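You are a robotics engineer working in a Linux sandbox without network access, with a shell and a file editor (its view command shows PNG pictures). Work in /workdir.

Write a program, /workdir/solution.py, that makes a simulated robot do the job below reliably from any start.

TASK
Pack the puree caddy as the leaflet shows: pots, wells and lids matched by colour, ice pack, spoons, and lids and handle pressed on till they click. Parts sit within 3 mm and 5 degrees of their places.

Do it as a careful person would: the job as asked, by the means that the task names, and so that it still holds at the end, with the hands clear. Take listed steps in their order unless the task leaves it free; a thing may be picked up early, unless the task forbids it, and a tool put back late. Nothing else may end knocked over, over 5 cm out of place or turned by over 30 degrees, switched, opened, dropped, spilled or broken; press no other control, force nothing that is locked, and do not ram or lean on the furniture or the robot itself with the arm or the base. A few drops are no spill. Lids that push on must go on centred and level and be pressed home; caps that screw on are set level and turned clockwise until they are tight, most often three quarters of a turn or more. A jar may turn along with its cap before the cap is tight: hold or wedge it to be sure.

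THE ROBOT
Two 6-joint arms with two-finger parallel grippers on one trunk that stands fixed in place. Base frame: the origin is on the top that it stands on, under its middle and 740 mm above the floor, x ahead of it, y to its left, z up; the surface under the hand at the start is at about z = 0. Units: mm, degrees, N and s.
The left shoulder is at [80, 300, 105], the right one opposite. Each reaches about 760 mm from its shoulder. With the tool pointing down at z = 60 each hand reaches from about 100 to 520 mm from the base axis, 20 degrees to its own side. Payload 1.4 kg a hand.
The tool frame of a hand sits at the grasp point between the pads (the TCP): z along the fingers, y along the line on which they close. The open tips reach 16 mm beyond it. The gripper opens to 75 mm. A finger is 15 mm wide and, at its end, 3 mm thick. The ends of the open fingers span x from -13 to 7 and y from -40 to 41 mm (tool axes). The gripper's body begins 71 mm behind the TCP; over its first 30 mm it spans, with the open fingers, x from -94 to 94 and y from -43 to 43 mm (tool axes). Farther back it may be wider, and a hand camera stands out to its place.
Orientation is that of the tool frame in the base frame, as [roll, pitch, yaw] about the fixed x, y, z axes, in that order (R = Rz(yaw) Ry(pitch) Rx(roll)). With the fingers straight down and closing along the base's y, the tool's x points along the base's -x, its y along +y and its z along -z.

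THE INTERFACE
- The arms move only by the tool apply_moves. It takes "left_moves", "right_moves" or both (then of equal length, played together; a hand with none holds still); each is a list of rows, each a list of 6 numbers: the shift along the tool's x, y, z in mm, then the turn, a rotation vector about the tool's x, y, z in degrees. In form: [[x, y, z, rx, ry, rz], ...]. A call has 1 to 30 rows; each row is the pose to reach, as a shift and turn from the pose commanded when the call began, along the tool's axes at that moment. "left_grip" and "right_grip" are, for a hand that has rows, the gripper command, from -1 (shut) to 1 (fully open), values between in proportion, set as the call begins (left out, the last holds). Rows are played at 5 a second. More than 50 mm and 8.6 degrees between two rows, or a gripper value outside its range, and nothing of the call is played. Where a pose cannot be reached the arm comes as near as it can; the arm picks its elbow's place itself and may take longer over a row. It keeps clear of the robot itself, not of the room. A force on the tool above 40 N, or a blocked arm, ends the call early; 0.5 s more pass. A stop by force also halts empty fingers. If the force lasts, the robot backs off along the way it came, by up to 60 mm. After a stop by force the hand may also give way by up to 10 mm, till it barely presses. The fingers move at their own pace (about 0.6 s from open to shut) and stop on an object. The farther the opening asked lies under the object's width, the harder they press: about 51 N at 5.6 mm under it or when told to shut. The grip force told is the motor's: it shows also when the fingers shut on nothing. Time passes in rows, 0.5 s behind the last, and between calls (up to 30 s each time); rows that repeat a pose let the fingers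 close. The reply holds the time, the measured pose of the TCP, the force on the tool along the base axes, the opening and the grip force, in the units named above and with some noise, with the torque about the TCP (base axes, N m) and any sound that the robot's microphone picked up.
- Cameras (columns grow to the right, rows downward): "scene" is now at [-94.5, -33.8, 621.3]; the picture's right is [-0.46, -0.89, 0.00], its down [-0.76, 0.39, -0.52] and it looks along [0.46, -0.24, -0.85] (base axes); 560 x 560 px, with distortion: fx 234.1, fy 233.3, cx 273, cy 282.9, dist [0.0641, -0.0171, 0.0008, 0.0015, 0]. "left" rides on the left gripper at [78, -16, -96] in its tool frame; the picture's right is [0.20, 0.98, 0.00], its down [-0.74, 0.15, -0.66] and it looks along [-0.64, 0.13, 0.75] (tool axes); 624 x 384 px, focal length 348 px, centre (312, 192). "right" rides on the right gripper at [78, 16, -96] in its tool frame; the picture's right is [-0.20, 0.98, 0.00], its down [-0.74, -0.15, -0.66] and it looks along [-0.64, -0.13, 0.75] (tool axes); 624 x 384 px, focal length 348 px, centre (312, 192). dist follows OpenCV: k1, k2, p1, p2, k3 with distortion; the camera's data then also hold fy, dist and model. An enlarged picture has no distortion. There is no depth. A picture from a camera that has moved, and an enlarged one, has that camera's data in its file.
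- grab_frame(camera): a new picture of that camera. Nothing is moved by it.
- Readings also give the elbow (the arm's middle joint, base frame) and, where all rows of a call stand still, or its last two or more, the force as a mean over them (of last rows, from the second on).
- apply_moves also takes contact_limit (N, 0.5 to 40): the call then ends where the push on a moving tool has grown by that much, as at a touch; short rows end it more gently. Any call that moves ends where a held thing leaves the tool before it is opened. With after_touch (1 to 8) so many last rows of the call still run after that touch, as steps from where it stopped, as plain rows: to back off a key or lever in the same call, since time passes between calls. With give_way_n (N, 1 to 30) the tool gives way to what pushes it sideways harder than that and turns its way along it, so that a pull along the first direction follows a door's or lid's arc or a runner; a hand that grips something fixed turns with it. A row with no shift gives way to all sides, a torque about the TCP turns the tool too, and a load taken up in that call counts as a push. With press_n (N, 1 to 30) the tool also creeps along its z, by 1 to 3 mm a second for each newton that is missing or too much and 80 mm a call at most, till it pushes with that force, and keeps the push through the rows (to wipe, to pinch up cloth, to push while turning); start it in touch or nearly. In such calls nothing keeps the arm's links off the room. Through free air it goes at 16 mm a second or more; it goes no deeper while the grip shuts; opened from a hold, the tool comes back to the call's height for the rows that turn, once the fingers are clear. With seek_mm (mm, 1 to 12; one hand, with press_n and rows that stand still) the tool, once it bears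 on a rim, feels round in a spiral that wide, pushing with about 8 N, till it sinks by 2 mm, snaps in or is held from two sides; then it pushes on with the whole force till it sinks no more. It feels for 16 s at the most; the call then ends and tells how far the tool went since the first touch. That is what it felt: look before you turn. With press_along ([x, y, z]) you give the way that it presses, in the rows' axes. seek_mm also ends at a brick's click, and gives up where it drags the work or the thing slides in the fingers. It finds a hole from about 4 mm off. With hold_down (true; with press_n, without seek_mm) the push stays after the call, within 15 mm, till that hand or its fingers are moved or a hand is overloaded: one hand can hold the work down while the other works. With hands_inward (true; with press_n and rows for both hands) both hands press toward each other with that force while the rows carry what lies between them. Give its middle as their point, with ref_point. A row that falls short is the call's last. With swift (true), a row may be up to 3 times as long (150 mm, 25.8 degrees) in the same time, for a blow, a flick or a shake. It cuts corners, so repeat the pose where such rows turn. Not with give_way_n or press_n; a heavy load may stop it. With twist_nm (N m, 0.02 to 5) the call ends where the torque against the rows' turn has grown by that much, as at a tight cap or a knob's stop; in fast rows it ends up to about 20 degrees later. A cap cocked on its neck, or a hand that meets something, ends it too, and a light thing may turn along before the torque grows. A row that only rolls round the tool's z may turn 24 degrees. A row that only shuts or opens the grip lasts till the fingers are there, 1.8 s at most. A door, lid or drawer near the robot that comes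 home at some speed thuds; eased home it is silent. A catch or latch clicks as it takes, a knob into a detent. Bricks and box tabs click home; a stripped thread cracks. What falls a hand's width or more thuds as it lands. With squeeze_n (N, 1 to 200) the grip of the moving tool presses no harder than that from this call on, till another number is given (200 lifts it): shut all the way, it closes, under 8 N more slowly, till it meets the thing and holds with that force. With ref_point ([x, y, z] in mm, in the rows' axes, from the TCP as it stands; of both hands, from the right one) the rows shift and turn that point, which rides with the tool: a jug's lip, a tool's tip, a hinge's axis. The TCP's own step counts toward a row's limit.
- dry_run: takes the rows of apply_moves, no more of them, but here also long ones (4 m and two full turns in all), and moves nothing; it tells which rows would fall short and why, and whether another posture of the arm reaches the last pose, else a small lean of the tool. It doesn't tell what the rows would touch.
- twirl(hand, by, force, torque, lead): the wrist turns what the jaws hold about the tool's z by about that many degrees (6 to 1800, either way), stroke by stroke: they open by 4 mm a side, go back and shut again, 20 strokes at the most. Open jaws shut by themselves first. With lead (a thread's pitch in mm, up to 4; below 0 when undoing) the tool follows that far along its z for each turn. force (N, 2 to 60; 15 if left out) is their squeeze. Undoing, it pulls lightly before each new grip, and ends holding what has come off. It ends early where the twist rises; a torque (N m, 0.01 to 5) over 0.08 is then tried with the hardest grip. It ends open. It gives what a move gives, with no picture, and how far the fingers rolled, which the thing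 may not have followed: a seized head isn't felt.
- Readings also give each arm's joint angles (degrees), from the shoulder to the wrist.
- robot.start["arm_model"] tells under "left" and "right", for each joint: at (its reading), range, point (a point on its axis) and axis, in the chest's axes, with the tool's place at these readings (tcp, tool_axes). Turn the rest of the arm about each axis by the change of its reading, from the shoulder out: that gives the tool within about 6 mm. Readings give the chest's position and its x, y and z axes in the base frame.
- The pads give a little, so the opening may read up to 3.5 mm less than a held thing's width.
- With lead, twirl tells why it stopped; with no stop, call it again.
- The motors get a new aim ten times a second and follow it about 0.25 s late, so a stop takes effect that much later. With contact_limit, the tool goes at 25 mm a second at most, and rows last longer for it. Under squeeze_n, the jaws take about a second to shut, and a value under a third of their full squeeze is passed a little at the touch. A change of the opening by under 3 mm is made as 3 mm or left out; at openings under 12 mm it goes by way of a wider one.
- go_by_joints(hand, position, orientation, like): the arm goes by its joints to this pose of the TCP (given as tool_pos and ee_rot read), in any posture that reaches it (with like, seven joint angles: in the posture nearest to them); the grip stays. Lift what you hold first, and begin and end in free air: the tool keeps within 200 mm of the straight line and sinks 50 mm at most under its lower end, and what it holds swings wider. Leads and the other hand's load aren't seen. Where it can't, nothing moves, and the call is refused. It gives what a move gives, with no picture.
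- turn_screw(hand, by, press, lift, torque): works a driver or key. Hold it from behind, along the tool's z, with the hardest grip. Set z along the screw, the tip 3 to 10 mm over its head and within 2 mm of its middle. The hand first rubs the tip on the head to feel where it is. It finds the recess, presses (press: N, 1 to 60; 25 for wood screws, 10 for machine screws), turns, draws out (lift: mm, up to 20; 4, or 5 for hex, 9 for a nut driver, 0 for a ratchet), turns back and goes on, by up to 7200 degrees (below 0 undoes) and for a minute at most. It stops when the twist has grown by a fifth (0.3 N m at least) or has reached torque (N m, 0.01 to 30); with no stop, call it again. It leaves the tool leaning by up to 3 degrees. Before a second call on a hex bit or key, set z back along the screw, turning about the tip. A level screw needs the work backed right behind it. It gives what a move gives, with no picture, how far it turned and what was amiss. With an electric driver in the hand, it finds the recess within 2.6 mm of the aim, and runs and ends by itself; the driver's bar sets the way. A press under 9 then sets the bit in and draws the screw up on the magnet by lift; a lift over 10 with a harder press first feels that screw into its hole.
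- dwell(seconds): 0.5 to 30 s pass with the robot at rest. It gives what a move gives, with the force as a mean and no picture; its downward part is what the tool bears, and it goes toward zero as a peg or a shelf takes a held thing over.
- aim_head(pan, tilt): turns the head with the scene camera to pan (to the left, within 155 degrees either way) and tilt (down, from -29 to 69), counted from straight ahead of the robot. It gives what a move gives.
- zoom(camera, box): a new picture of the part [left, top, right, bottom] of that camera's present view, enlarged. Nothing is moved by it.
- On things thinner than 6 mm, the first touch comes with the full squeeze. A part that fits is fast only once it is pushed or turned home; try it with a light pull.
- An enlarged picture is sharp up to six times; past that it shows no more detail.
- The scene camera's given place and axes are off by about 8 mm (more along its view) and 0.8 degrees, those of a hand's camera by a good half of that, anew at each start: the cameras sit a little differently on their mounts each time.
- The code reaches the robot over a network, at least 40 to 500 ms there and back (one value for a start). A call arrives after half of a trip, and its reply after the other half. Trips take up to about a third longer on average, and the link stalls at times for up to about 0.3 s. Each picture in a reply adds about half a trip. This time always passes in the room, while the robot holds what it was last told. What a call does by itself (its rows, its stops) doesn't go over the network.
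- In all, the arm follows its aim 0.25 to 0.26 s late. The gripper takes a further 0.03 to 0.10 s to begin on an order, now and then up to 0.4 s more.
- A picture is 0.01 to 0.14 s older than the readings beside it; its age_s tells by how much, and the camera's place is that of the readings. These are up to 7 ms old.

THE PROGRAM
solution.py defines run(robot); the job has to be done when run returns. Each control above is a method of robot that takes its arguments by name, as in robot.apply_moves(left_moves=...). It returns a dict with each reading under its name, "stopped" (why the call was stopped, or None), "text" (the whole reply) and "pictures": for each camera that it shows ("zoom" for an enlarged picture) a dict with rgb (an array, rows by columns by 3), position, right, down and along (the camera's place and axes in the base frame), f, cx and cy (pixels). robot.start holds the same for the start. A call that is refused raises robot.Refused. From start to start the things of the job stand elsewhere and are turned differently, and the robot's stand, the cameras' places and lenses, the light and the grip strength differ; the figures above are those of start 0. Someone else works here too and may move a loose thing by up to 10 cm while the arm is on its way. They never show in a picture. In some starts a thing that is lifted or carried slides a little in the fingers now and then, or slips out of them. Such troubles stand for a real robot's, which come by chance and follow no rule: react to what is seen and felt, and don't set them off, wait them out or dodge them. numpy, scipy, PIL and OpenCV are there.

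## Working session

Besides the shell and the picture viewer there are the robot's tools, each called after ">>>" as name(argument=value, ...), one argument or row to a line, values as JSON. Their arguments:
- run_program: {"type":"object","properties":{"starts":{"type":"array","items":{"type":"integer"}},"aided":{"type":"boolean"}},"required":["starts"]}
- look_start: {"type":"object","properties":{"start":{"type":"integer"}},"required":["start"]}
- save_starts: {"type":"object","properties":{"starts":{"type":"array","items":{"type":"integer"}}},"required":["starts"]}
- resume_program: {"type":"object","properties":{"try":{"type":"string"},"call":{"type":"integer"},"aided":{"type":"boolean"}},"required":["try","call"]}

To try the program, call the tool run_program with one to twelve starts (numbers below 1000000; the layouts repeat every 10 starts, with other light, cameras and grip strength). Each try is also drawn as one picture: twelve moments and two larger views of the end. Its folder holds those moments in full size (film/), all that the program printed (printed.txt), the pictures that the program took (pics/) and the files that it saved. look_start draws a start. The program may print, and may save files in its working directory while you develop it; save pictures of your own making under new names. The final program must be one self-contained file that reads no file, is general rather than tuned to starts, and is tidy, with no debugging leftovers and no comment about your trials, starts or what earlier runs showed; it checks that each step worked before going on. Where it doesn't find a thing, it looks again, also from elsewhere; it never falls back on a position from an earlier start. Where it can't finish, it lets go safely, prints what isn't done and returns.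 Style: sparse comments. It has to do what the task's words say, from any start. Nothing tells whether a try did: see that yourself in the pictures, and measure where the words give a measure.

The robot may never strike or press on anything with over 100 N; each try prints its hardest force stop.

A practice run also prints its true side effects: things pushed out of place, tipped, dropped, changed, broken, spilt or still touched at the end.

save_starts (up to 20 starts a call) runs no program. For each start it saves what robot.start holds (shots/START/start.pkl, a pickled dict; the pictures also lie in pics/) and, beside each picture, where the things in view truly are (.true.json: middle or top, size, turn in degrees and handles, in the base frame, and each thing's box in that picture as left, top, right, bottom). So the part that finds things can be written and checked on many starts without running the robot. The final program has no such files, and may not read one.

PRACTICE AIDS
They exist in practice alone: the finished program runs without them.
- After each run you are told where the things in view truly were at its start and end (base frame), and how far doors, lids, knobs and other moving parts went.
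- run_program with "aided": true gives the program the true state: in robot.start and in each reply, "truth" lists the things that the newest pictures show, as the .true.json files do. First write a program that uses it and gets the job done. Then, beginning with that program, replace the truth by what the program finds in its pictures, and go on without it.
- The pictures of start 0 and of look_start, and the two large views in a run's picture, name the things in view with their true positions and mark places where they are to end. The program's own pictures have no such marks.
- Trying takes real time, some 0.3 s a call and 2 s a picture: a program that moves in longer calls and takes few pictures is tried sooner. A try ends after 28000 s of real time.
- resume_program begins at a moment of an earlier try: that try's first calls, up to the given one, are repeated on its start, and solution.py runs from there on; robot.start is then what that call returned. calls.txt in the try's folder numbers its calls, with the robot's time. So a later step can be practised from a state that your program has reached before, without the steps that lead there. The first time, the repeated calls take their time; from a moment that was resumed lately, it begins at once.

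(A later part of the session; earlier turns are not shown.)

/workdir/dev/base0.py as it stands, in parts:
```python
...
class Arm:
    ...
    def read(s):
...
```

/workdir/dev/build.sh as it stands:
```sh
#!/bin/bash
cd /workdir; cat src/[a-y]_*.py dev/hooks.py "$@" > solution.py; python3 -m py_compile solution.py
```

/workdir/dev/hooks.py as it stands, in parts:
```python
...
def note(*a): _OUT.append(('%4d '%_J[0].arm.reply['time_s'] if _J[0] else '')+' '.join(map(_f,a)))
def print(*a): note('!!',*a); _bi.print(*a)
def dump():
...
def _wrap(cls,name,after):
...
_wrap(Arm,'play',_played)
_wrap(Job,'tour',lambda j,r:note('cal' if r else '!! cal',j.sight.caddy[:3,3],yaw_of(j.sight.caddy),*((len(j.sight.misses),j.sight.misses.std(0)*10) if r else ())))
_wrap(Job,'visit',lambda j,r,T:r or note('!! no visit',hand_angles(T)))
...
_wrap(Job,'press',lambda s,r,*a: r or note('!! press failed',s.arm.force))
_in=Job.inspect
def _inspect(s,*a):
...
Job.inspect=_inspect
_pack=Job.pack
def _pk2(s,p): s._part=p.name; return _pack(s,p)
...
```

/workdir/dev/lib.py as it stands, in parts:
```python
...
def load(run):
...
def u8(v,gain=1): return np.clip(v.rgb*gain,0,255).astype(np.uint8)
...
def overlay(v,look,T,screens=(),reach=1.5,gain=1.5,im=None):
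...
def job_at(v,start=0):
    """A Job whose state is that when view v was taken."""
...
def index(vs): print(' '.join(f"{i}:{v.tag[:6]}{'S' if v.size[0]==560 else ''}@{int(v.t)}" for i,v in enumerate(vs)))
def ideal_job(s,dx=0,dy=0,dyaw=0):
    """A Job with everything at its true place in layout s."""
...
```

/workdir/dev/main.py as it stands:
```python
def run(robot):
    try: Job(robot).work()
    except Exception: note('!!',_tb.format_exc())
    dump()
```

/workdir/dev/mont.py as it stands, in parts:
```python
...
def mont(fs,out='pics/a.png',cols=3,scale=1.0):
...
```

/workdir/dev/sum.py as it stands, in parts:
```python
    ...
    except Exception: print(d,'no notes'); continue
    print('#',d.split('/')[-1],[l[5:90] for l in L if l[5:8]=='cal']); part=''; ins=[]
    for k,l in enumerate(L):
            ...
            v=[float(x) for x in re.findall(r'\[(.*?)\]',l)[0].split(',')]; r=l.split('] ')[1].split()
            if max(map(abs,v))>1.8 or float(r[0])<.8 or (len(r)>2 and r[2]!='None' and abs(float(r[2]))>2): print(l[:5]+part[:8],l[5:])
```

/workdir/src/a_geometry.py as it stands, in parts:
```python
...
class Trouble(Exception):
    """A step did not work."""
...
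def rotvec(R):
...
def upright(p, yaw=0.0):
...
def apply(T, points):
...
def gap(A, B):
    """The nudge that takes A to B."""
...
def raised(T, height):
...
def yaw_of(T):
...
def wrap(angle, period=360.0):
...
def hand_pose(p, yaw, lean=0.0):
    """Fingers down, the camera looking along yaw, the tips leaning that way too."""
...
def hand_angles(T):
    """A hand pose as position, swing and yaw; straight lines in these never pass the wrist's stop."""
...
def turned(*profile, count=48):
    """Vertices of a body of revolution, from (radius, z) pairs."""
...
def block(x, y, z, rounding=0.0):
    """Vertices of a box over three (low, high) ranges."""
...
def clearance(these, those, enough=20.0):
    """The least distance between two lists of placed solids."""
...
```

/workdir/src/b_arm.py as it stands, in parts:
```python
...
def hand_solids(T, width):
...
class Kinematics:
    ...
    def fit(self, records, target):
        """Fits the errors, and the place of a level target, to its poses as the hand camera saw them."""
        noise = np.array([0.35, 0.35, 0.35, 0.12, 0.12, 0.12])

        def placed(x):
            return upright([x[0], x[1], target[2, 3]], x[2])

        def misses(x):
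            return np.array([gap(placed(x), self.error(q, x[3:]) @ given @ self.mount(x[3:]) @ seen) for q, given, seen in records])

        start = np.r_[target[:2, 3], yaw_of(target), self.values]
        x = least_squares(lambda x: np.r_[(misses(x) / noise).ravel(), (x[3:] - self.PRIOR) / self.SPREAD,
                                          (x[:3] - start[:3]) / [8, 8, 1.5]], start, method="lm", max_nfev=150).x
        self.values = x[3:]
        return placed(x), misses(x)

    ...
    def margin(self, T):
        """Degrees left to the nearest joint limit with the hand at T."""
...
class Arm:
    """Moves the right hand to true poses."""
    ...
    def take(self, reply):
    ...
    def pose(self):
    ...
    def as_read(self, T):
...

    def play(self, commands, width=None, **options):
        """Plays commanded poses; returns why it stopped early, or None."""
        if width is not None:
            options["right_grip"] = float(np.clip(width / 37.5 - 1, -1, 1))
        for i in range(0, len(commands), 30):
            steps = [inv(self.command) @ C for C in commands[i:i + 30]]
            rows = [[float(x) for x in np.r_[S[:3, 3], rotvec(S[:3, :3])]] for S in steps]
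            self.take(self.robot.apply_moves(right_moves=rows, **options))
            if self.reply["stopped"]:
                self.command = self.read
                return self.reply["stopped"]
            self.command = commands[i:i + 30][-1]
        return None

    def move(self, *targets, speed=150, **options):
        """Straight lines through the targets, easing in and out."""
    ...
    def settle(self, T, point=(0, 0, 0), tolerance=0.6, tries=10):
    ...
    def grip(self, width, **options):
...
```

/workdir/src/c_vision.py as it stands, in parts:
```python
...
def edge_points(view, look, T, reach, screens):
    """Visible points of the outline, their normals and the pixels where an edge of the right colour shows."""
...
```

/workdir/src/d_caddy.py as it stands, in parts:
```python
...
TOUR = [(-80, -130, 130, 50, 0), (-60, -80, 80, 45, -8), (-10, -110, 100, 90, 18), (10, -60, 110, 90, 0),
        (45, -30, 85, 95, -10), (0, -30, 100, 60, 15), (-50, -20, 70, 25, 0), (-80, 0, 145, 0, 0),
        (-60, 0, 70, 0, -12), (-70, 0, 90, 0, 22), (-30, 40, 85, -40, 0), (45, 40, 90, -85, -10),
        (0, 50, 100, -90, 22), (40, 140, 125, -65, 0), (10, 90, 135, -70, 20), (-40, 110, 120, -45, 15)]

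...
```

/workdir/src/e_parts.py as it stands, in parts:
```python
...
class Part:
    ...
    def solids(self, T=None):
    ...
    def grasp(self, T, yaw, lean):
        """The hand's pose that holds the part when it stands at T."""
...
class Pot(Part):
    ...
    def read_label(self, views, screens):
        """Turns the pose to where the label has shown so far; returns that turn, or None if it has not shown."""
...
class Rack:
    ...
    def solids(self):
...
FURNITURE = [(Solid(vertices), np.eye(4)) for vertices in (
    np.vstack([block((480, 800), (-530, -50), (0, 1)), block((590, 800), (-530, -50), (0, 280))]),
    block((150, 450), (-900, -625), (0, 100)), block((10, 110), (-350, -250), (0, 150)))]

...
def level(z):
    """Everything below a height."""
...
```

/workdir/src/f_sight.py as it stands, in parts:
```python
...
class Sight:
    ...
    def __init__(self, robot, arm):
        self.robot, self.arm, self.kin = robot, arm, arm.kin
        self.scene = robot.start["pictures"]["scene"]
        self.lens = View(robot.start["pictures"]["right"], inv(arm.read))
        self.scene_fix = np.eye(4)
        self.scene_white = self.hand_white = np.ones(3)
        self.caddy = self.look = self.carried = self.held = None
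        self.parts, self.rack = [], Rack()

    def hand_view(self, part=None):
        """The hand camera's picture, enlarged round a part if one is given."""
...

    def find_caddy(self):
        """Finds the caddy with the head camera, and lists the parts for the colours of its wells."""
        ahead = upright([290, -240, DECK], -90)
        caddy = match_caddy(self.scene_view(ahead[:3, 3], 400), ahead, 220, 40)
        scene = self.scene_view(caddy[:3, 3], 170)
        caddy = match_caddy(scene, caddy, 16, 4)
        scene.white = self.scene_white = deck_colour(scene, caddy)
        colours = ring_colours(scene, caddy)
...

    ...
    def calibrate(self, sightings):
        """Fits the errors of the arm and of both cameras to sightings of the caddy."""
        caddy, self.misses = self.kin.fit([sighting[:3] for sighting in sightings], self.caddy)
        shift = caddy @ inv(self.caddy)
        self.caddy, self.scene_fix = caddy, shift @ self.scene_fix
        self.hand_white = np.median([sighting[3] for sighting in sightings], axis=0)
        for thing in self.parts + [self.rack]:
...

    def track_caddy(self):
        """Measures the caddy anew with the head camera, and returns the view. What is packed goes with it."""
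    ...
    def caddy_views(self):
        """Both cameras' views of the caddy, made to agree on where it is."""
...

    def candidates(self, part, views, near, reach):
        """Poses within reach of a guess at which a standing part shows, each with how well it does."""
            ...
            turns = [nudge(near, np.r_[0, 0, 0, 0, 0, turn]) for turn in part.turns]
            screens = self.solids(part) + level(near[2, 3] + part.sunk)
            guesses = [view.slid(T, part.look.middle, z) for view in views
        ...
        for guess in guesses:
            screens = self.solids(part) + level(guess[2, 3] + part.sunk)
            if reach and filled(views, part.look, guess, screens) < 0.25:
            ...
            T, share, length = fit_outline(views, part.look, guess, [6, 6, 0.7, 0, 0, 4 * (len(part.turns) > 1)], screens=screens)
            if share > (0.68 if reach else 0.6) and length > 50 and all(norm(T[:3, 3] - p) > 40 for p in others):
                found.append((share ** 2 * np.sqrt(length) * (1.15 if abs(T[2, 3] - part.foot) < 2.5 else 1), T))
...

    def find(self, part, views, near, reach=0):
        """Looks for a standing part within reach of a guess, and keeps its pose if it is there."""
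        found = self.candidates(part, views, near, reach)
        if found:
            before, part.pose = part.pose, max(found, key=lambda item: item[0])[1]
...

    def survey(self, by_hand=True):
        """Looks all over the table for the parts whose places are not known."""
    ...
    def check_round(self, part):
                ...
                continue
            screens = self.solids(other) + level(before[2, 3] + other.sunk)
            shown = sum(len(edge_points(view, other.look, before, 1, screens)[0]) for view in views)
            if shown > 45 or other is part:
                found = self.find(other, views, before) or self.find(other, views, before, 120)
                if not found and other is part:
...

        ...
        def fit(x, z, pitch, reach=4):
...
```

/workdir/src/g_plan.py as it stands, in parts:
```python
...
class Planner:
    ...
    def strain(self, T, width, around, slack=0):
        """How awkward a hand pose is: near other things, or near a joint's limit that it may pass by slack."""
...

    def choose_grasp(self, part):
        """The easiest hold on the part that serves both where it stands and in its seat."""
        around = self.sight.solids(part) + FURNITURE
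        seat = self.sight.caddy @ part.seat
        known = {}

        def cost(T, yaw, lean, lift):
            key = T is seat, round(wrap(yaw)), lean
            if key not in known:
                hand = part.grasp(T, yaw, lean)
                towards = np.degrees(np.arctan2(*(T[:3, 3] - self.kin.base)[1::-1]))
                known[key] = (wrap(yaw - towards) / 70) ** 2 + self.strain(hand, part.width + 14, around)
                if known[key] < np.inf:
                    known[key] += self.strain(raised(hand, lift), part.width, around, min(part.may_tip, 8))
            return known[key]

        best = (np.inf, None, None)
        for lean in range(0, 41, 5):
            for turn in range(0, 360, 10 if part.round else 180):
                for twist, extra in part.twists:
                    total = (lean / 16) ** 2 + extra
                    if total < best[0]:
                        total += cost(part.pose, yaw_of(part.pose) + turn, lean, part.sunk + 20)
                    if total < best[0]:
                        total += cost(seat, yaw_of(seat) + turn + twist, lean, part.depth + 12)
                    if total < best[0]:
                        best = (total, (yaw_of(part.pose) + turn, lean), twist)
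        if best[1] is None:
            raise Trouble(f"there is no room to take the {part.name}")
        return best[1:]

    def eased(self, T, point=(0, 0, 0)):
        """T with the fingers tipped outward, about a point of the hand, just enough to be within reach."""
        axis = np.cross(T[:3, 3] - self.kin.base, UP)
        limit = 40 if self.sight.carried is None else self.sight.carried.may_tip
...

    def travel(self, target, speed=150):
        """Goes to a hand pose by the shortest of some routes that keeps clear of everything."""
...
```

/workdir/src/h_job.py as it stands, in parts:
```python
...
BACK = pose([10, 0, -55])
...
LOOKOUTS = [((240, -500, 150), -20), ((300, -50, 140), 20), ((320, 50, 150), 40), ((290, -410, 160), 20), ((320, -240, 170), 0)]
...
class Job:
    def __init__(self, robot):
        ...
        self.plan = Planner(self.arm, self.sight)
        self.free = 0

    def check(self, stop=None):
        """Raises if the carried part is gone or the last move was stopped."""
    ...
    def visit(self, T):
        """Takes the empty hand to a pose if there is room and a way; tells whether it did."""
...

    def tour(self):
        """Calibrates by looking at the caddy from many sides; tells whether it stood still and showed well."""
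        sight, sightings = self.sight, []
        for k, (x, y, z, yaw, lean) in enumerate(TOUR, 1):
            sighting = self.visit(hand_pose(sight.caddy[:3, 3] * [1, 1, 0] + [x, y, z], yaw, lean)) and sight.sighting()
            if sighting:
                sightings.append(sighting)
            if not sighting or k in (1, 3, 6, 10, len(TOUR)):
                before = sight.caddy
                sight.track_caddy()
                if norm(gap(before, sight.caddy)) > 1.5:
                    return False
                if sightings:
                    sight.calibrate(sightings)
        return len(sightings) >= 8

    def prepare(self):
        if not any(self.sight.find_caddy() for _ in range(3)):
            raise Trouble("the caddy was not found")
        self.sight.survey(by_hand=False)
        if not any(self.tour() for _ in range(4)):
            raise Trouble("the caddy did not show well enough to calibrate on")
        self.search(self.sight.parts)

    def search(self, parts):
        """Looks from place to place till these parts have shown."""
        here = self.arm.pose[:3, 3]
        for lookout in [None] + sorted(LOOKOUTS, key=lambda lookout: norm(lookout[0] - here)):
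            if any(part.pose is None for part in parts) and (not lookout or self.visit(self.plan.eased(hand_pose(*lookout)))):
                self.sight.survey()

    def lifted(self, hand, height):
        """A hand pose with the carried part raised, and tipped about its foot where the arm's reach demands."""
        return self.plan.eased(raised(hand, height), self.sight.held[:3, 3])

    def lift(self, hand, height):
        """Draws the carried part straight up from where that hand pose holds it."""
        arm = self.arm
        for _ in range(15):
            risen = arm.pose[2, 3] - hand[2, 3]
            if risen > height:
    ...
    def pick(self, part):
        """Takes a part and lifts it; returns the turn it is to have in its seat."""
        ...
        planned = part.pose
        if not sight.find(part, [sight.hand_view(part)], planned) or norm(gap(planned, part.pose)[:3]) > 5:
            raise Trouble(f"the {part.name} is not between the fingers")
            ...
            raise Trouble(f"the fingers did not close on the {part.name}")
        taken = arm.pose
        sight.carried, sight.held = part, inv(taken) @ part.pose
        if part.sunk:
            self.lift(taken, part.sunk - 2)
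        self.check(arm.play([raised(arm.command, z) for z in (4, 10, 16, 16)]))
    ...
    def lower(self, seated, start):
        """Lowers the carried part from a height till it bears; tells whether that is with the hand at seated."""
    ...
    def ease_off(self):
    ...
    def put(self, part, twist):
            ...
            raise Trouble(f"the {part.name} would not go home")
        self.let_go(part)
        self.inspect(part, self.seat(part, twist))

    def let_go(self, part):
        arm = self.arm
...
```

```bash
cd /workdir; cat > dev/ed.py <<'E'
def sub(f,a,b,n=1):
    f='/workdir/'+f; s=open(f).read(); assert s.count(a)>=1,(f,a); assert n==0 or s.count(a)==1,(f,a,'many'); open(f,'w').write(s.replace(a,b))
def between(f,a,b,new):
    f='/workdir/'+f; s=open(f).read(); i=s.index(a); j=s.index(b,i) if b else len(s); open(f,'w').write(s[:i]+new+s[j:])
E
cd dev; python3 - <<'E'
from ed import *
# keep-out and tour
sub('src/e_parts.py',"block((10, 110), (-350, -250), (0, 150)))]","turned((50, 0), (50, 130), count=16) + [60, -300, 0])]")
sub('src/d_caddy.py',"(-50, -20, 70, 25, 0)","(-40, -20, 75, 25, 0)")
sub('src/d_caddy.py',"(-70, 0, 90, 0, 22)","(-50, 0, 100, 0, 22)")
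sub('src/d_caddy.py',"(0, 50, 100, -90, 22)","(25, 60, 95, -80, 18)")
sub('src/d_caddy.py',"(10, 90, 135, -70, 20)","(20, 100, 130, -62, 18)")
# dry-run vetting
sub('src/b_arm.py','''    def play(self, commands''','''    def rows(self, commands):
        steps = [inv(self.command) @ C for C in commands]
        return [[float(x) for x in np.r_[S[:3, 3], rotvec(S[:3, :3])]] for S in steps]

    def meets_body(self, T):
        """Whether the robot's own body keeps the hand from a pose."""
        if norm((T[:3, 3] - self.kin.base)[:2]) > 190:
            return False
        beside = pose([60, 0, 90]) @ T
        return "body" in self.robot.dry_run(right_moves=self.rows([beside, self.as_read(pose([-4, 0, -4]) @ T)]))["text"]

    def play(self, commands''')
sub('src/b_arm.py','''            steps = [inv(self.command) @ C for C in commands[i:i + 30]]
            rows = [[float(x) for x in np.r_[S[:3, 3], rotvec(S[:3, :3])]] for S in steps]
            self.take(self.robot.apply_moves(right_moves=rows, **options))''','''            self.take(self.robot.apply_moves(right_moves=self.rows(commands[i:i + 30]), **options))''')
between('src/g_plan.py','    def choose_grasp','    def eased','''    def choose_grasp(self, part):
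        """The easiest hold (yaw and lean) that serves both where the part stands and in its seat, and its twist there."""
        around = self.sight.solids(part) + FURNITURE
        places = [(part.pose, part.sunk + 20), (self.sight.caddy @ part.seat, part.depth + 12)]
        costs = {}

        def hand(place, turn, lean):
            return part.grasp(places[place][0], yaw_of(places[place][0]) + turn, lean)

        def cost(*hold):
            if hold not in costs:
                T = hand(*hold)
                towards = np.degrees(np.arctan2(*(T[:3, 3] - self.kin.base)[1::-1]))
                costs[hold] = (wrap(hand_angles(T)[5] - towards) / 70) ** 2 + self.strain(T, part.width + 14, around)
                if costs[hold] < np.inf:
                    costs[hold] += self.strain(raised(T, places[hold[0]][1]), part.width, around, min(part.may_tip, 8))
            return costs[hold]

        while True:
            least, best = np.inf, None
            for lean, turn, (twist, extra) in itertools.product(range(0, 41, 5), range(0, 360, 10 if part.round else 180), part.twists):
                holds, total = [(0, turn, lean), (1, (turn + twist) % 360, lean)], (lean / 16) ** 2 + extra
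                for hold in holds:
                    total += cost(*hold) if total < least else 0
                if total < least:
                    least, best = total, (holds, (yaw_of(part.pose) + turn, lean), twist)
            if best is None:
                raise Trouble(f"there is no room to take the {part.name}")
            barred = {hold: np.inf for hold in best[0] if self.arm.meets_body(hand(*hold))}
            if not barred:
                return best[1:]
            costs.update(barred)

''')
# sight
f='src/f_sight.py'
sub(f,"        self.scene_fix = np.eye(4)\n","        self.scene_fix = self.drift = np.eye(4)\n")
sub(f,'''        caddy, self.misses = self.kin.fit([sighting[:3] for sighting in sightings], self.caddy)
        shift = caddy @ inv(self.caddy)
        self.caddy, self.scene_fix = caddy, shift @ self.scene_fix
''','''        caddy = self.kin.fit([sighting[:3] for sighting in sightings], inv(self.drift) @ self.caddy)
        shift = caddy @ inv(self.caddy)
        self.caddy, self.scene_fix, self.drift = caddy, shift @ self.scene_fix, shift @ self.drift
''')
sub('src/b_arm.py',"return placed(x), misses(x)","return placed(x)")
sub(f,'''    def find_caddy(self):''','''    def screens(self, part, T):
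        """What may hide a part that stands at T."""
        return self.solids(part) + level(T[2, 3] + part.sunk - 2.5)

    def find_caddy(self):''')
sub(f,"screens = self.solids(part) + level(near[2, 3] + part.sunk)","screens = self.screens(part, near)")
sub(f,"screens = self.solids(part) + level(guess[2, 3] + part.sunk)","screens = self.screens(part, guess)")
sub(f,'''            screens = self.solids(other) + level(before[2, 3] + other.sunk)
            shown = sum(len(edge_points(view, other.look, before, 1, screens)[0]) for view in views)''','''            shown = sum(len(edge_points(view, other.look, before, 1, self.screens(other, before))[0]) for view in views)''')
sub(f,"def candidates(self, part, views, near, reach):","def candidates(self, part, views, near, reach, least=0.68):")
sub(f,"if share > (0.68 if reach else 0.6) and length","if share > least and length")
sub(f,"def find(self, part, views, near, reach=0):","def find(self, part, views, near, reach=0, least=0.6):")
sub(f,"found = self.candidates(part, views, near, reach)\n","found = self.candidates(part, views, near, reach, least)\n")
sub(f,"self.find(other, views, before, 120)","self.find(other, views, before, 120, 0.68)")
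# job
f='src/h_job.py'
between(f,'    def tour(self)','    def search','''    def tour(self):
        """Calibrates by looking at the caddy from many sides; returns how often it showed, or 0 if it has moved."""
        sight, sightings = self.sight, []
        for k, (x, y, z, yaw, lean) in enumerate(TOUR, 1):
            sighting = self.visit(hand_pose(sight.caddy[:3, 3] * [1, 1, 0] + [x, y, z], yaw, lean)) and sight.sighting()
            if sighting:
                sightings.append(sighting)
            if not sighting or k in (1, 3, 6, 10, len(TOUR)):
                before = sight.caddy
                sight.track_caddy()
                if norm(gap(before, sight.caddy)) > 1.5:
                    return 0
                if sightings:
                    sight.calibrate(sightings)
        return len(sightings)

    def slide_caddy(self, by):
        """Slides the empty caddy away from the robot, by the web between its far wells."""
        arm, sight = self.arm, self.sight
        hold = hand_pose(apply(sight.caddy, [0, 45, 3]), yaw_of(sight.caddy) + 90)
        if not self.visit(raised(hold, 45)):
            raise Trouble("the caddy stands too near the robot")
        arm.settle(raised(hold, 30), tolerance=1.5, tries=15)
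        self.check(arm.play([raised(arm.command, -z) for z in range(5, 26, 5)], contact_limit=18))
        arm.settle(hold, tolerance=1.5)
        arm.grip(0, squeeze_n=25)
        arm.settle(pose([by, 0, 0]) @ hold, tolerance=2, tries=int(by / 3))
        arm.grip(70, squeeze_n=200)
        self.back_off()
        sight.track_caddy()

    def prepare(self):
        sight = self.sight
        if not any(sight.find_caddy() for _ in range(3)):
            raise Trouble("the caddy was not found")
        sight.survey(by_hand=False)
        for _ in range(6):
            sightings = self.tour()
            if sightings >= 4 and sight.caddy[0, 3] < 250:
                self.slide_caddy(275 - sight.caddy[0, 3])
            elif sightings >= 8:
                return self.search(sight.parts)
        raise Trouble("the caddy did not show well enough to calibrate on")

''')
sub(f,"sight.find(part, [sight.hand_view(part)], planned) or","sight.find(part, [sight.hand_view(part)], planned, least=0.4) or")
sub(f,'''        taken = arm.pose
        sight.carried, sight.held = part, inv(taken) @ part.pose
        if part.sunk:
            self.lift(taken, part.sunk - 2)''','''        sight.carried, sight.held, self.origin = part, inv(arm.pose) @ part.pose, part.pose
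        if part.sunk:
            self.lift(arm.pose, part.sunk - 2)''')
sub(f,"        self.free = 0\n","        self.free = 0        # the force read with nothing touched\n        self.origin = None   # where the carried part stood\n")
between(f,'    def let_go(self',None,'''    def put_back(self):
        """Sets the carried part down where it was taken from."""
        part, hand = self.sight.carried, self.origin @ inv(self.sight.held)
        self.check(self.plan.travel(self.lifted(hand, part.sunk + 15)))
        self.lower(hand, part.sunk + 8)
        self.ease_off()
        self.let_go(part)

    def let_go(self, part):
        arm = self.arm
        part.pose, self.sight.carried = arm.pose @ self.sight.held, None
        arm.grip(part.width + 12, squeeze_n=200)
        self.back_off()

    def back_off(self):
        start = self.arm.pose
        self.arm.move(start @ pose([0, 0, -28]), self.plan.eased(start @ BACK), speed=80)

    def measure_seated(self, part, seat):
        """The pose at which a part shows in its seat, or None."""
        sight, before = self.sight, self.sight.caddy
        views = sight.caddy_views()
        seat, screens = sight.caddy @ inv(before) @ seat, sight.solids(part)
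        T, share, _ = fit_outline(views, part.look, seat, [3, 3, 3, 2, 2, 0 if part.round else 2], screens=screens)
        if share < 0.55:
            return None
        part.pose = pose((apply(T, part.look.middle) - apply(seat, part.look.middle)) * [1, 1, 0]) @ seat
        if isinstance(part, Pot):
            T = T @ upright([0, 0, 0], part.read_label(views, screens) or 0)
        return T

    def inspect(self, part, twist):
        """Makes sure by sight that a part sits in its place, looking again from elsewhere in doubt."""
        sight, here = self.sight, self.arm.pose
        part.pose, middle = self.seat(part, twist), pose(part.look.middle)
        for shift in (None, (25, 30, 15), (25, -30, 15)):
            if shift:
                self.visit(self.plan.eased(pose(shift) @ here))
            T = self.measure_seated(part, self.seat(part, twist))
            miss = None if T is None else gap(self.seat(part, twist) @ middle, T @ middle)
            if T is not None and norm(miss[:3]) < 3 and norm(miss[3:]) < 4:
                return
        if T is None:
            seat, part.pose = part.pose, None
            sight.survey()
            if part.pose is not None and norm(gap(seat, part.pose)[:3]) > 20:
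                raise Trouble(f"the {part.name} has left its place")
            part.pose = seat
        elif not part.clicks and part.sunk != part.depth:
            part.sunk = part.depth
            raise Trouble(f"the {part.name} sits askew")
        print(f"The {part.name} went home by feel, but the pictures do not confirm its place.")

    def pack(self, part):
        twist = 0
        for _ in range(5):
            try:
                if self.sight.carried is not None and not part.sunk:
                    self.put_back()
                if self.sight.carried is None:
                    twist = self.pick(part)
                self.put(part, twist)
                self.inspect(part, twist)
                part.packed = True
                return
            except Trouble as trouble:
                print(f"Trying again: {trouble}.")
                if self.sight.carried is None:
                    self.arm.grip(min(75, part.width + 14), squeeze_n=200)
                    self.back_off()
        raise Trouble(f"the {part.name} could not be packed")

    def work(self):
        self.prepare()
        far, near = (part for part in self.sight.parts if isinstance(part, Spoon))
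        for part in self.sight.parts:
            if part is far and far.pose is not None and near.pose is not None:
                near.pose, far.pose = sorted((far.pose, near.pose), key=lambda T: norm(T[:3, 3] - self.arm.kin.base))
            self.pack(part)

    def stand_clear(self):
        """Empties the hand, if need be, and takes it away from the work."""
        if self.sight.carried is not None:
            try:
                self.put_back()
            except Trouble:
                if self.sight.carried is not None:
                    self.arm.play([raised(self.arm.command, -z) for z in range(5, 250, 5)], contact_limit=15)
                    self.let_go(self.sight.carried)
        if self.sight.caddy is not None:
            any(self.visit(self.plan.eased(hand_pose(*lookout))) for lookout in LOOKOUTS)
''')
sub(f,'''        self.let_go(part)
        self.inspect(part, self.seat(part, twist))
''','''        self.let_go(part)
''')
open('/workdir/src/i_run.py','w').write('''

def run(robot):
    job = Job(robot)
    for stage in (job.work, job.stand_clear):
        try:
            stage()
        except (Trouble, robot.Refused) as trouble:
            print(f"Stopped: {trouble}.")
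    left = [part.name for part in job.sight.parts if not part.packed] if job.sight.parts else ["everything"]
    print(f"Not packed: {', '.join(left)}." if left else "The caddy is packed.")
''')
open('/workdir/dev/main.py','w').write('''_run=run
def run(robot):
    try: _run(robot)
    except Exception: note('!!',_tb.format_exc())
    dump()
''')
f='dev/hooks.py'
sub(f,"def print(*a): note('!!',*a); _bi.print(*a)","def print(*a): note('!!' if 'is packed' not in str(a) else 'DONE',*a); _bi.print(*a)")
sub(f,"note('cal' if r else '!! cal',j.sight.caddy[:3,3],yaw_of(j.sight.caddy),*((len(j.sight.misses),j.sight.misses.std(0)*10) if r else ()))","note('cal' if r else '!! cal',j.sight.caddy[:3,3],yaw_of(j.sight.caddy),r,j.sight.drift[:2,3])")
between(f,"_in=Job.inspect","_pack=Job.pack",'''_fo=fit_outline; _LAST=[None]
def fit_outline(*a,**k): _LAST[0]=_fo(*a,**k); return _LAST[0]
_wrap(Job,'measure_seated',lambda j,T,p,seat:note('!! inspect None',_LAST[0][1]) if T is None else note('  inspect',gap(seat@pose(p.look.middle),T@pose(p.look.middle)),*_LAST[0][1:]))
_wrap(Job,'slide_caddy',lambda j,r,by:note('!! slid',by,j.sight.caddy[:3,3],yaw_of(j.sight.caddy)))
_wrap(Arm,'meets_body',lambda a,r,T:r and note('!! body',hand_angles(T)))
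''')
sub('dev/sum.py',"or float(r[0])<.8 or (len(r)>2 and r[2]!='None' and abs(float(r[2]))>2)","or float(r[0])<.7")
sub('dev/sum.py',"[l[5:90] for l in L if l[5:8]=='cal'])","[l[5:90] for l in L if l[5:8]=='cal' or 'DONE' in l])")
E
cat > t.py <<'E'
from lib import *
import time
for s in (0,3,4,7):
    j=ideal_job(s); S=j.sight; out=[]; j.arm.meets_body=lambda T:False
    for x,y,z,yaw,lean in TOUR:
        T=hand_pose(S.caddy[:3,3]*[1,1,0]+[x,y,z],yaw,lean); m=j.arm.kin.margin(T); c=clearance(hand_solids(T,75),S.solids()+FURNITURE)
        if m<3 or c<15: out.append(((x,y,z,yaw,lean),round(m),round(c)))
    print(s,S.caddy[:2,3],round(yaw_of(S.caddy)),out); t=time.time()
    for p in S.parts:
        (yaw,lean),tw=j.plan.choose_grasp(p); print((round(wrap(yaw)),lean,tw),end=' '); p.pose=S.caddy@p.seat
    print(time.time()-t)
E
python3 t.py
```

```text
0 [ 284. -241.] -91 []
(28, 10, 0) (18, 0, 0) (48, 0, 0) (38, 0, 0) (-20, 5, 40) (-10, 25, 20) (-40, 0, 80) (0, 25, 340) (93, 25, 0) (-90, 20, 0) (-90, 15, 0) (-90, 20, 0) 9.206613063812256
3 [ 266. -226.] -88 []
(30, 10, 0) (20, 0, 0) (50, 0, 0) (20, 0, 0) (-7, 0, 20) (-7, 25, 20) (-37, 0, 80) (3, 25, 340) (95, 25, 0) (-87, 15, 0) (-87, 15, 0) (-87, 15, 0) 8.997522354125977
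4 [ 262. -242.] -89 []
(21, 5, 0) (21, 0, 0) (51, 0, 0) (51, 0, 0) (-9, 0, 20) (-9, 25, 20) (-39, 0, 80) (1, 25, 340) (96, 25, 0) (-89, 20, 0) (-89, 15, 0) (-89, 15, 0) 8.738342046737671
7 [ 290. -225.] -96 []
(24, 10, 0) (14, 0, 0) (54, 0, 0) (24, 0, 0) (-19, 0, 40) (-9, 25, 20) (-39, 0, 80) (1, 25, 0) (89, 25, 0) (-89, 15, 0) (-89, 10, 0) (91, 0, 0) 9.047976970672607
```

```bash
cd /workdir/dev; python3 - <<'E'
from ed import *
f='src/h_job.py'
between(f,'    def measure_seated','    def pack(','''    def measure_seated(self, part, twist):
        """How far a part shows off its seat, or None if it does not show there."""
        views, screens = self.sight.caddy_views(), self.sight.solids(part)
        seat, middle = self.seat(part, twist), pose(part.look.middle)
        T, share, _ = fit_outline(views, part.look, seat, [3, 3, 3, 2, 2, 0 if part.round else 2], screens=screens)
        if share < 0.55:
            return None
        miss = gap(seat @ middle, T @ middle)
        part.pose = upright(seat[:3, 3] + miss[:3] * [1, 1, 0], yaw_of(part.pose if part.round else T))
        if isinstance(part, Pot):
            part.read_label(views, screens)
            miss[5] = wrap(yaw_of(part.pose) - yaw_of(seat))
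        return miss

    def inspect(self, part, twist):
        """Makes sure by sight that a part sits in its place; in doubt, looks again from elsewhere."""
        here = self.arm.pose
        part.pose = upright(self.seat(part, twist)[:3, 3], yaw_of(part.pose))
        for shift in (None, (25, 30, 15), (25, -30, 15)):
            if shift:
                self.visit(self.plan.eased(pose(shift) @ here))
            miss = self.measure_seated(part, twist)
            if miss is not None and norm(miss[:3]) < 3 and norm(miss[3:]) < 4:
                return
        if miss is None:
            seat, part.pose = part.pose, None
            self.sight.survey()
            if part.pose is not None and norm(gap(seat, part.pose)[:3]) > 20:
                raise Trouble(f"the {part.name} has left its place")
            part.pose = seat
        elif not part.clicks and part.sunk < part.depth:
            part.sunk = part.depth
            raise Trouble(f"the {part.name} sits askew")
        print(f"The {part.name} went home by feel, but the pictures do not confirm its place.")

''')
between('dev/hooks.py',"_wrap(Job,'measure_seated'","_wrap(Job,'slide_caddy'","""_wrap(Job,'measure_seated',lambda j,m,p,tw:note('!! inspect None',_LAST[0][1]) if m is None else note('  inspect',m,*_LAST[0][1:]))
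""")
E
cat > resume.py <<'E'
_run=run
def run(robot):
    st=_pk.load(open('/workdir/shots/%d/start.pkl'%START,'rb'))
    a=robot.apply_moves(right_moves=[[0,0,0,0,0,0]]*2); st.update({k:v for k,v in a.items() if k!='pictures'})
    st['pictures']={c:robot.grab_frame(camera=c)['pictures'][c] for c in ('scene','right')}
    robot.start=st
    try: _run(robot)
    except Exception: note('!!',_tb.format_exc())
    dump()
E
echo "START=6" > st.py; ./build.sh dev/st.py dev/resume.py; head -22 ../runs/014_start6/calls.txt
```

```text
1 0.1 s zoom
2 0.8 s zoom
3 1.2 s zoom
4 1.4 s zoom
5 1.7 s zoom
6 13.0 s apply_moves
7 13.3 s grab_frame
8 13.6 s zoom
9 15.6 s apply_moves
10 15.8 s grab_frame
11 16.1 s zoom
12 16.4 s zoom
13 16.9 s zoom
14 17.3 s zoom
15 20.3 s apply_moves
16 20.5 s grab_frame
17 20.9 s zoom
18 22.8 s apply_moves
19 22.9 s grab_frame
20 24.9 s apply_moves
21 25.0 s grab_frame
22 27.7 s apply_moves
```

```bash
cd /workdir/dev; python3 - <<'E'
from ed import *
sub('dev/resume.py',"    a=robot.apply_moves(right_moves=[[0,0,0,0,0,0]]*2); st.update({k:v for k,v in a.items() if k!='pictures'})\n","""    a=robot.apply_moves(right_moves=[[0,0,0,0,0,0]]*2); st.update({k:v for k,v in a.items() if k!='pictures'})
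    robot.start=st; arm=Arm(robot); arm.move(hand_pose([240,-400,160],0),hand_pose([157,-537,150],0)); st.update({k:v for k,v in arm.reply.items() if k!='pictures'})
""")
E
./build.sh dev/st.py dev/resume.py
```

```text
(no output)
```

>>> resume_program(
  try="014_start6",
  call=14,
)

```text
start 6: the program ran to its end; ended at 890 s after 792 calls; force stops 1, the hardest at 44 N; side effects: none; picture: runs/019_start6/film.png
truly, at the start (base frame, mm): puree caddy middle [293.0, -243.0, 15.0], turned -90.0 degrees; carrot puree pot middle [338.0, 72.0, 39.0], turned -119.0 degrees; pea puree pot middle [247.0, -18.0, 39.0], turned -99.0 degrees; plum puree pot middle [332.0, -24.0, 39.0], turned -79.0 degrees; banana puree pot middle [254.0, 78.0, 39.0], turned -59.0 degrees; ice pack middle [435.0, 17.0, 35.0], turned -94.0 degrees; feeding spoon middle [393.0, -440.0, 71.0], turned -89.0 degrees; feeding spoon middle [394.0, -520.0, 71.0], turned -89.0 degrees; orange pot lid middle [239.0, -529.0, 15.0], turned -89.0 degrees; green pot lid middle [323.0, -432.0, 15.0], turned -89.0 degrees; purple pot lid middle [238.0, -433.0, 15.0], turned -89.0 degrees; yellow pot lid middle [324.0, -528.0, 15.0], turned -89.0 degrees; caddy handle middle [435.0, -479.0, 70.0], turned -89.0 degrees; right caddy parts board middle [323.0, -480.0, 17.0], turned -89.0 degrees; small laundry bin middle [305.0, -735.0, 38.0], turned -90.0 degrees; orange t-shirt middle [317.0, -742.0, 33.0], its own corners (two of the hem, then the upper outer ends) [[262.0, -773.0, 6.0], [273.0, -707.0, 6.0], [298.0, -658.0, 8.0], [345.0, -766.0, 5.0]], the middle of its top edge [317.0, -680.0, 31.0], 21% lying open
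truly, at the end (base frame, mm): puree caddy middle [265.0, -244.0, 15.0], turned -91.0 degrees; carrot puree pot middle [315.0, -202.0, 31.0], turned -91.0 degrees; pea puree pot middle [315.0, -288.0, 31.0], turned -90.0 degrees; plum puree pot middle [215.0, -202.0, 31.0], turned -92.0 degrees; banana puree pot middle [215.0, -286.0, 31.0], turned -91.0 degrees; ice pack middle [413.0, 20.0, 24.0], turned -94.0 degrees; feeding spoon middle [393.0, -440.0, 71.0], turned -89.0 degrees; feeding spoon middle [394.0, -520.0, 71.0], turned -89.0 degrees; orange pot lid middle [315.0, -202.0, 55.0], turned -69.0 degrees; green pot lid middle [315.0, -288.0, 55.0], turned -69.0 degrees; purple pot lid middle [215.0, -202.0, 55.0], turned -9.0 degrees; yellow pot lid middle [215.0, -286.0, 55.0], turned -109.0 degrees; caddy handle middle [435.0, -479.0, 70.0], turned -89.0 degrees; right caddy parts board middle [323.0, -480.0, 17.0], turned -89.0 degrees; small laundry bin middle [305.0, -735.0, 38.0], turned -90.0 degrees; orange t-shirt middle [317.0, -742.0, 33.0], its own corners (two of the hem, then the upper outer ends) [[262.0, -773.0, 6.0], [273.0, -707.0, 6.0], [298.0, -658.0, 8.0], [345.0, -766.0, 5.0]], the middle of its top edge [317.0, -680.0, 31.0], 21% lying open
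Trying again: the ice pack is not between the fingers.
Trying again: the ice pack was not where it had shown.
Trying again: the ice pack was not where it had shown.
Trying again: the ice pack was not where it had shown.
Trying again: the ice pack was not where it had shown.
Stopped: the ice pack could not be packed.
Not packed: ice pack, far spoon, near spoon, handle.
```

```bash
cd /workdir; python3 dev/sum.py 017 | head -50
```

```text
(no output)
```

```bash
cd /workdir; ls runs | tail -4; python3 dev/sum.py 019 | head -50; grep -n -A14 '== ice' runs/019_start6/notes.txt | head -24 | cut -c1-250
```

```text
014_start8
015_start6
016_start6
019_start6
# 019_start6 ['cal [221.1,-243.1,30.] -90.92 13 [12.9,-1.7]', 'cal [219.4,-244.5,30.] -91.05 14 [11.7,-2.6]', 'cal [270.1,-243.9,30.] -90.82 16 [11.4,-2.8]']
  22  no visit [132.,-368.,130.,0.,0.,50.]
  22  no visit [152.1,-318.1,80.,0.,8.,45.]
  46  no visit [139.,-242.7,145.,0.,0.,0.]
 118  STOP row 2: the force on the tool passed its limit at 44 N (the readings are from after the [253.5,-239.9,45.2] [-0.6,0.1,11.7] 0.00
 123  slid 53.91 [221.2,-243.,30.] -90.91
 123  no visit [141.2,-373.,130.,0.,0.,50.]
 140  no visit [139.,-243.3,145.,0.,0.,0.]
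 198  slid 55.57 [270.1,-244.,30.] -90.89
 337 pea potmeasure_held [3.1,0.5,-4.6,-0.1,2.5,1.]
 348 pea potmeasure_held [-2.9,-1.7,3.2,0.,-2.,0.]
 746 ice pack Trying again: the ice pack is not between the fingers.
 755 ice pack moved ice pack None
 759 ice pack moved ice pack None
 764 ice pack moved ice pack None
 768 ice pack moved ice pack None
 773 ice pack moved ice pack None
 778 ice pack moved ice pack None
 778 ice pack Trying again: the ice pack was not where it had shown.
 788 ice pack moved ice pack None
 793 ice pack moved ice pack None
 797 ice pack moved ice pack None
 802 ice pack moved ice pack None
 806 ice pack moved ice pack None
 811 ice pack moved ice pack None
 811 ice pack Trying again: the ice pack was not where it had shown.
 822 ice pack moved ice pack None
 827 ice pack moved ice pack None
 832 ice pack moved ice pack None
 836 ice pack moved ice pack None
 841 ice pack moved ice pack None
 845 ice pack moved ice pack None
 845 ice pack Trying again: the ice pack was not where it had shown.
 856 ice pack moved ice pack None
 861 ice pack moved ice pack None
 866 ice pack moved ice pack None
 870 ice pack moved ice pack None
 875 ice pack moved ice pack None
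 880 ice pack moved ice pack None
 880 ice pack Trying again: the ice pack was not where it had shown.
 885 ice pack Stopped: the ice pack could not be packed.
 890 ice pack Not packed: ice pack, far spoon, near spoon, handle.
77: 721 == ice pack [440.1,17.,2.8] -94.28 yaw 85 lean 25 twist 0
78- 746 !! Trying again: the ice pack is not between the fingers.
79: 753 == ice pack [438.2,17.,4.5] -93.82 yaw 86 lean 25 twist 0
80- 755 !! moved ice pack None
81- 755 survey cart[320,-202,6,-91] peat[319,-288,6,-91] plut[220,-202,6,-91] bant[220,-285,6,-91] orad[320,-202,49,-71] gred[320,-288,49,-71] purd[221,-202,49,-11] yeld[220,-285,49,-111] icek[410,19,4,-94] farn[398,-439,11,-90] nean[399,-519,11,-90]
82: 755 == ice pack [409.7,18.8,4.] -93.99 yaw 86 lean 25 twist 0
83- 759 !! moved ice pack None
84- 759 survey cart[320,-202,6,-91] peat[319,-288,6,-91] plut[220,-202,6,-91] bant[220,-285,6,-91] orad[320,-202,49,-71] gred[320,-288,49,-71] purd[221,-202,49,-11] yeld[220,-285,49,-111] icek[410,19,4,-94] farn[398,-439,11,-90] nean[399,-519,11,-90]
85: 759 == ice pack [409.8,18.9,4.] -93.97 yaw 86 lean 25 twist 0
86- 764 !! moved ice pack None
87- 764 survey cart[320,-202,6,-91] peat[319,-288,6,-91] plut[220,-202,6,-91] bant[220,-285,6,-91] orad[320,-202,49,-71] gred[320,-288,49,-71] purd[221,-202,49,-11] yeld[220,-285,49,-111] icek[410,19,4,-94] farn[398,-439,11,-90] nean[399,-519,11,-90]
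88: 764 == ice pack [409.8,18.9,4.] -93.99 yaw 86 lean 25 twist 0
89- 768 !! moved ice pack None
90- 768 survey cart[320,-202,6,-91] peat[319,-288,6,-91] plut[220,-202,6,-91] bant[220,-285,6,-91] orad[320,-202,49,-71] gred[320,-288,49,-71] purd[221,-202,49,-11] yeld[220,-285,49,-111] icek[410,19,4,-94] farn[398,-439,11,-90] nean[399,-519,11,-90]
91: 768 == ice pack [409.7,18.9,4.] -93.98 yaw 86 lean 25 twist 0
92- 773 !! moved ice pack None
93- 773 survey cart[320,-202,6,-91] peat[319,-288,6,-91] plut[220,-202,6,-91] bant[220,-285,6,-91] orad[320,-202,49,-71] gred[320,-288,49,-71] purd[221,-202,49,-11] yeld[220,-285,49,-111] icek[410,19,4,-94] farn[398,-439,11,-90] nean[399,-519,11,-90]
94: 773 == ice pack [409.7,18.9,4.] -93.98 yaw 86 lean 25 twist 0
95- 778 !! moved ice pack None
96- 778 !! Trying again: the ice pack was not where it had shown.
97- 784 survey cart[320,-202,6,-91] peat[319,-288,6,-91] plut[220,-202,6,-91] bant[220,-285,6,-91] orad[320,-202,49,-71] gred[320,-288,49,-71] purd[221,-202,49,-11] yeld[220,-285,49,-111] icek[410,19,4,-94] farn[398,-439,11,-90] nean[399,-519,11,-90]
98: 784 == ice pack [409.8,18.9,4.] -93.99 yaw 86 lean 25 twist 0
99- 788 !! moved ice pack None
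100- 788 survey cart[320,-202,6,-91] peat[319,-288,6,-91] plut[220,-202,6,-91] bant[220,-285,6,-91] orad[320,-202,49,-71] gred[320,-288,49,-71] purd[221,-202,49,-11] yeld[220,-285,49,-111] icek[410,19,4,-94] farn[398,-439,11,-90] nean[399,-519,11,-90
```

View /workdir/runs/019_start6/film.png

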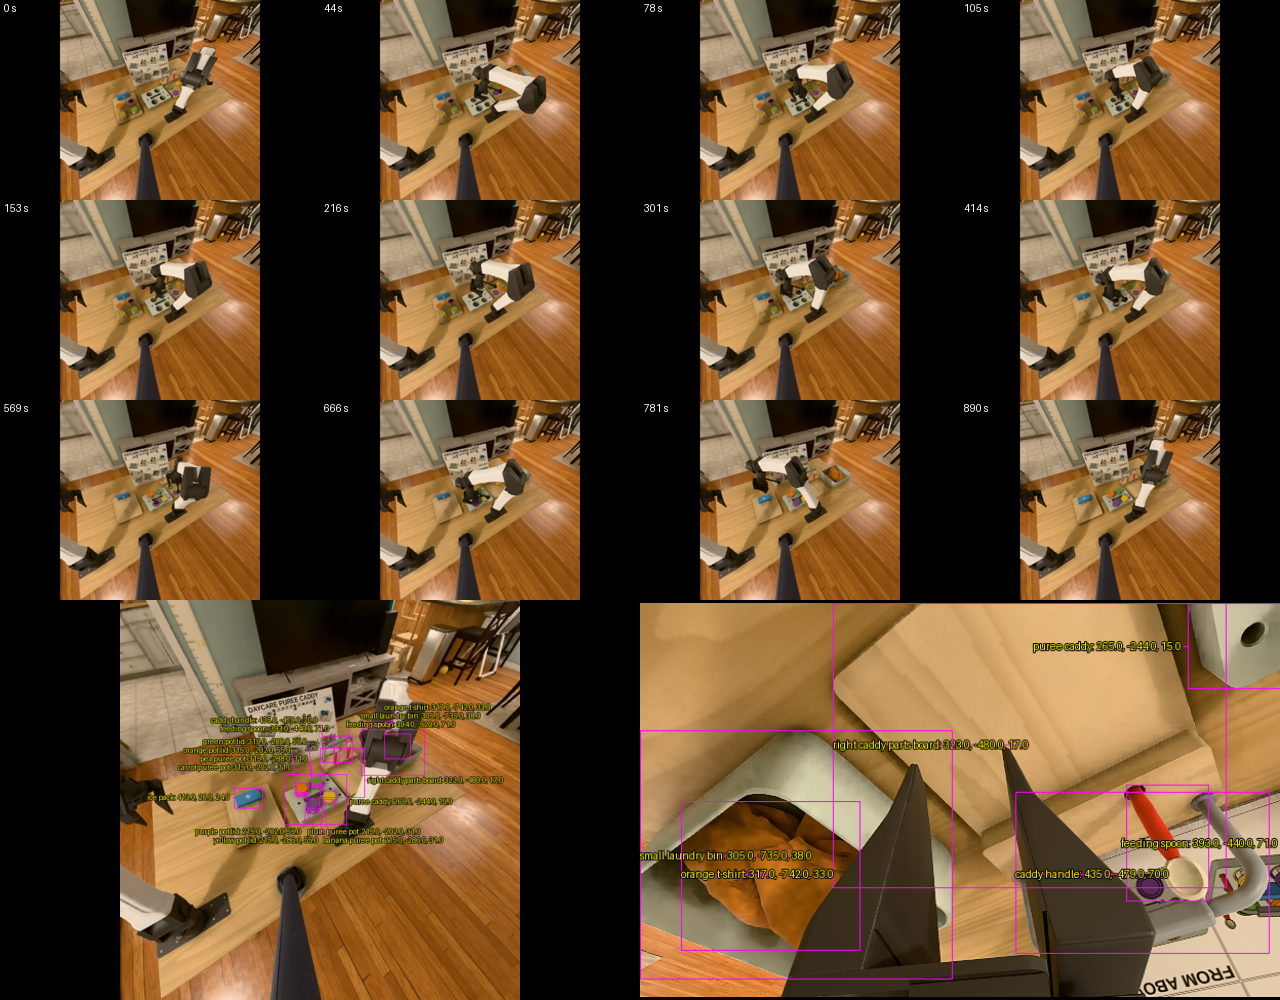

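```bash
cd /workdir/dev; cat > t.py <<'E'
from lib import *
vs=[v for v in load('019_start6') if v.part=='ice pack'][:6]; index(vs); ims=[]
for v in vs:
    j=job_at(v,6); p=j.P['ice pack']; print(hand_angles(v.hand),v.width,p.pose is not None and p.pose[:3,3])
    ims.append(overlay(v,p.look,p.pose,j.sight.screens(p,p.pose),gain=1) if p.pose is not None else u8(v))
mont(ims,'pics/a.png',3,0.8)
E
python3 t.py; awk '$2>720 && $2<756' ../runs/019_start6/calls.txt | tr '\n' ';' | sed 's/apply_moves/m/g; s/ s / /g'
```

```text
0:check_@726 1:check_S@726 2:pick@746 3:check_@755 4:check_S@755 5:surveyS@755
[464.61 -29.86 102.74  -1.09 -25.31  82.12] 49.0 [440.07  17.03   2.84]
[464.61 -29.86 102.74  -1.09 -25.31  82.12] 49.0 [440.07  17.03   2.84]
[438.39  13.81  55.44  -0.4  -24.84  86.46] 32.9 [438.25  17.02   4.48]
[460.87 -31.33 101.01  -0.54 -24.92  82.44] 49.0 [438.25  17.02   4.48]
[460.87 -31.33 101.01  -0.54 -24.92  82.44] 49.0 [438.25  17.02   4.48]
[460.87 -31.33 101.01  -0.54 -24.92  82.44] 49.0 False
607 721.7 m;608 726.6 m;609 726.8 grab_frame;610 727.0 zoom;611 729.0 m;612 730.1 m;613 731.2 m;614 732.3 m;615 733.4 m;616 734.5 m;617 735.6 m;618 736.6 m;619 737.8 m;620 738.8 m;621 740.0 m;622 742.0 m;623 743.3 m;624 744.4 m;625 745.5 m;626 746.6 m;627 746.7 zoom;628 748.5 m;629 750.6 m;630 753.3 m;631 755.0 m;632 755.2 grab_frame;633 755.4 zoom;
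```

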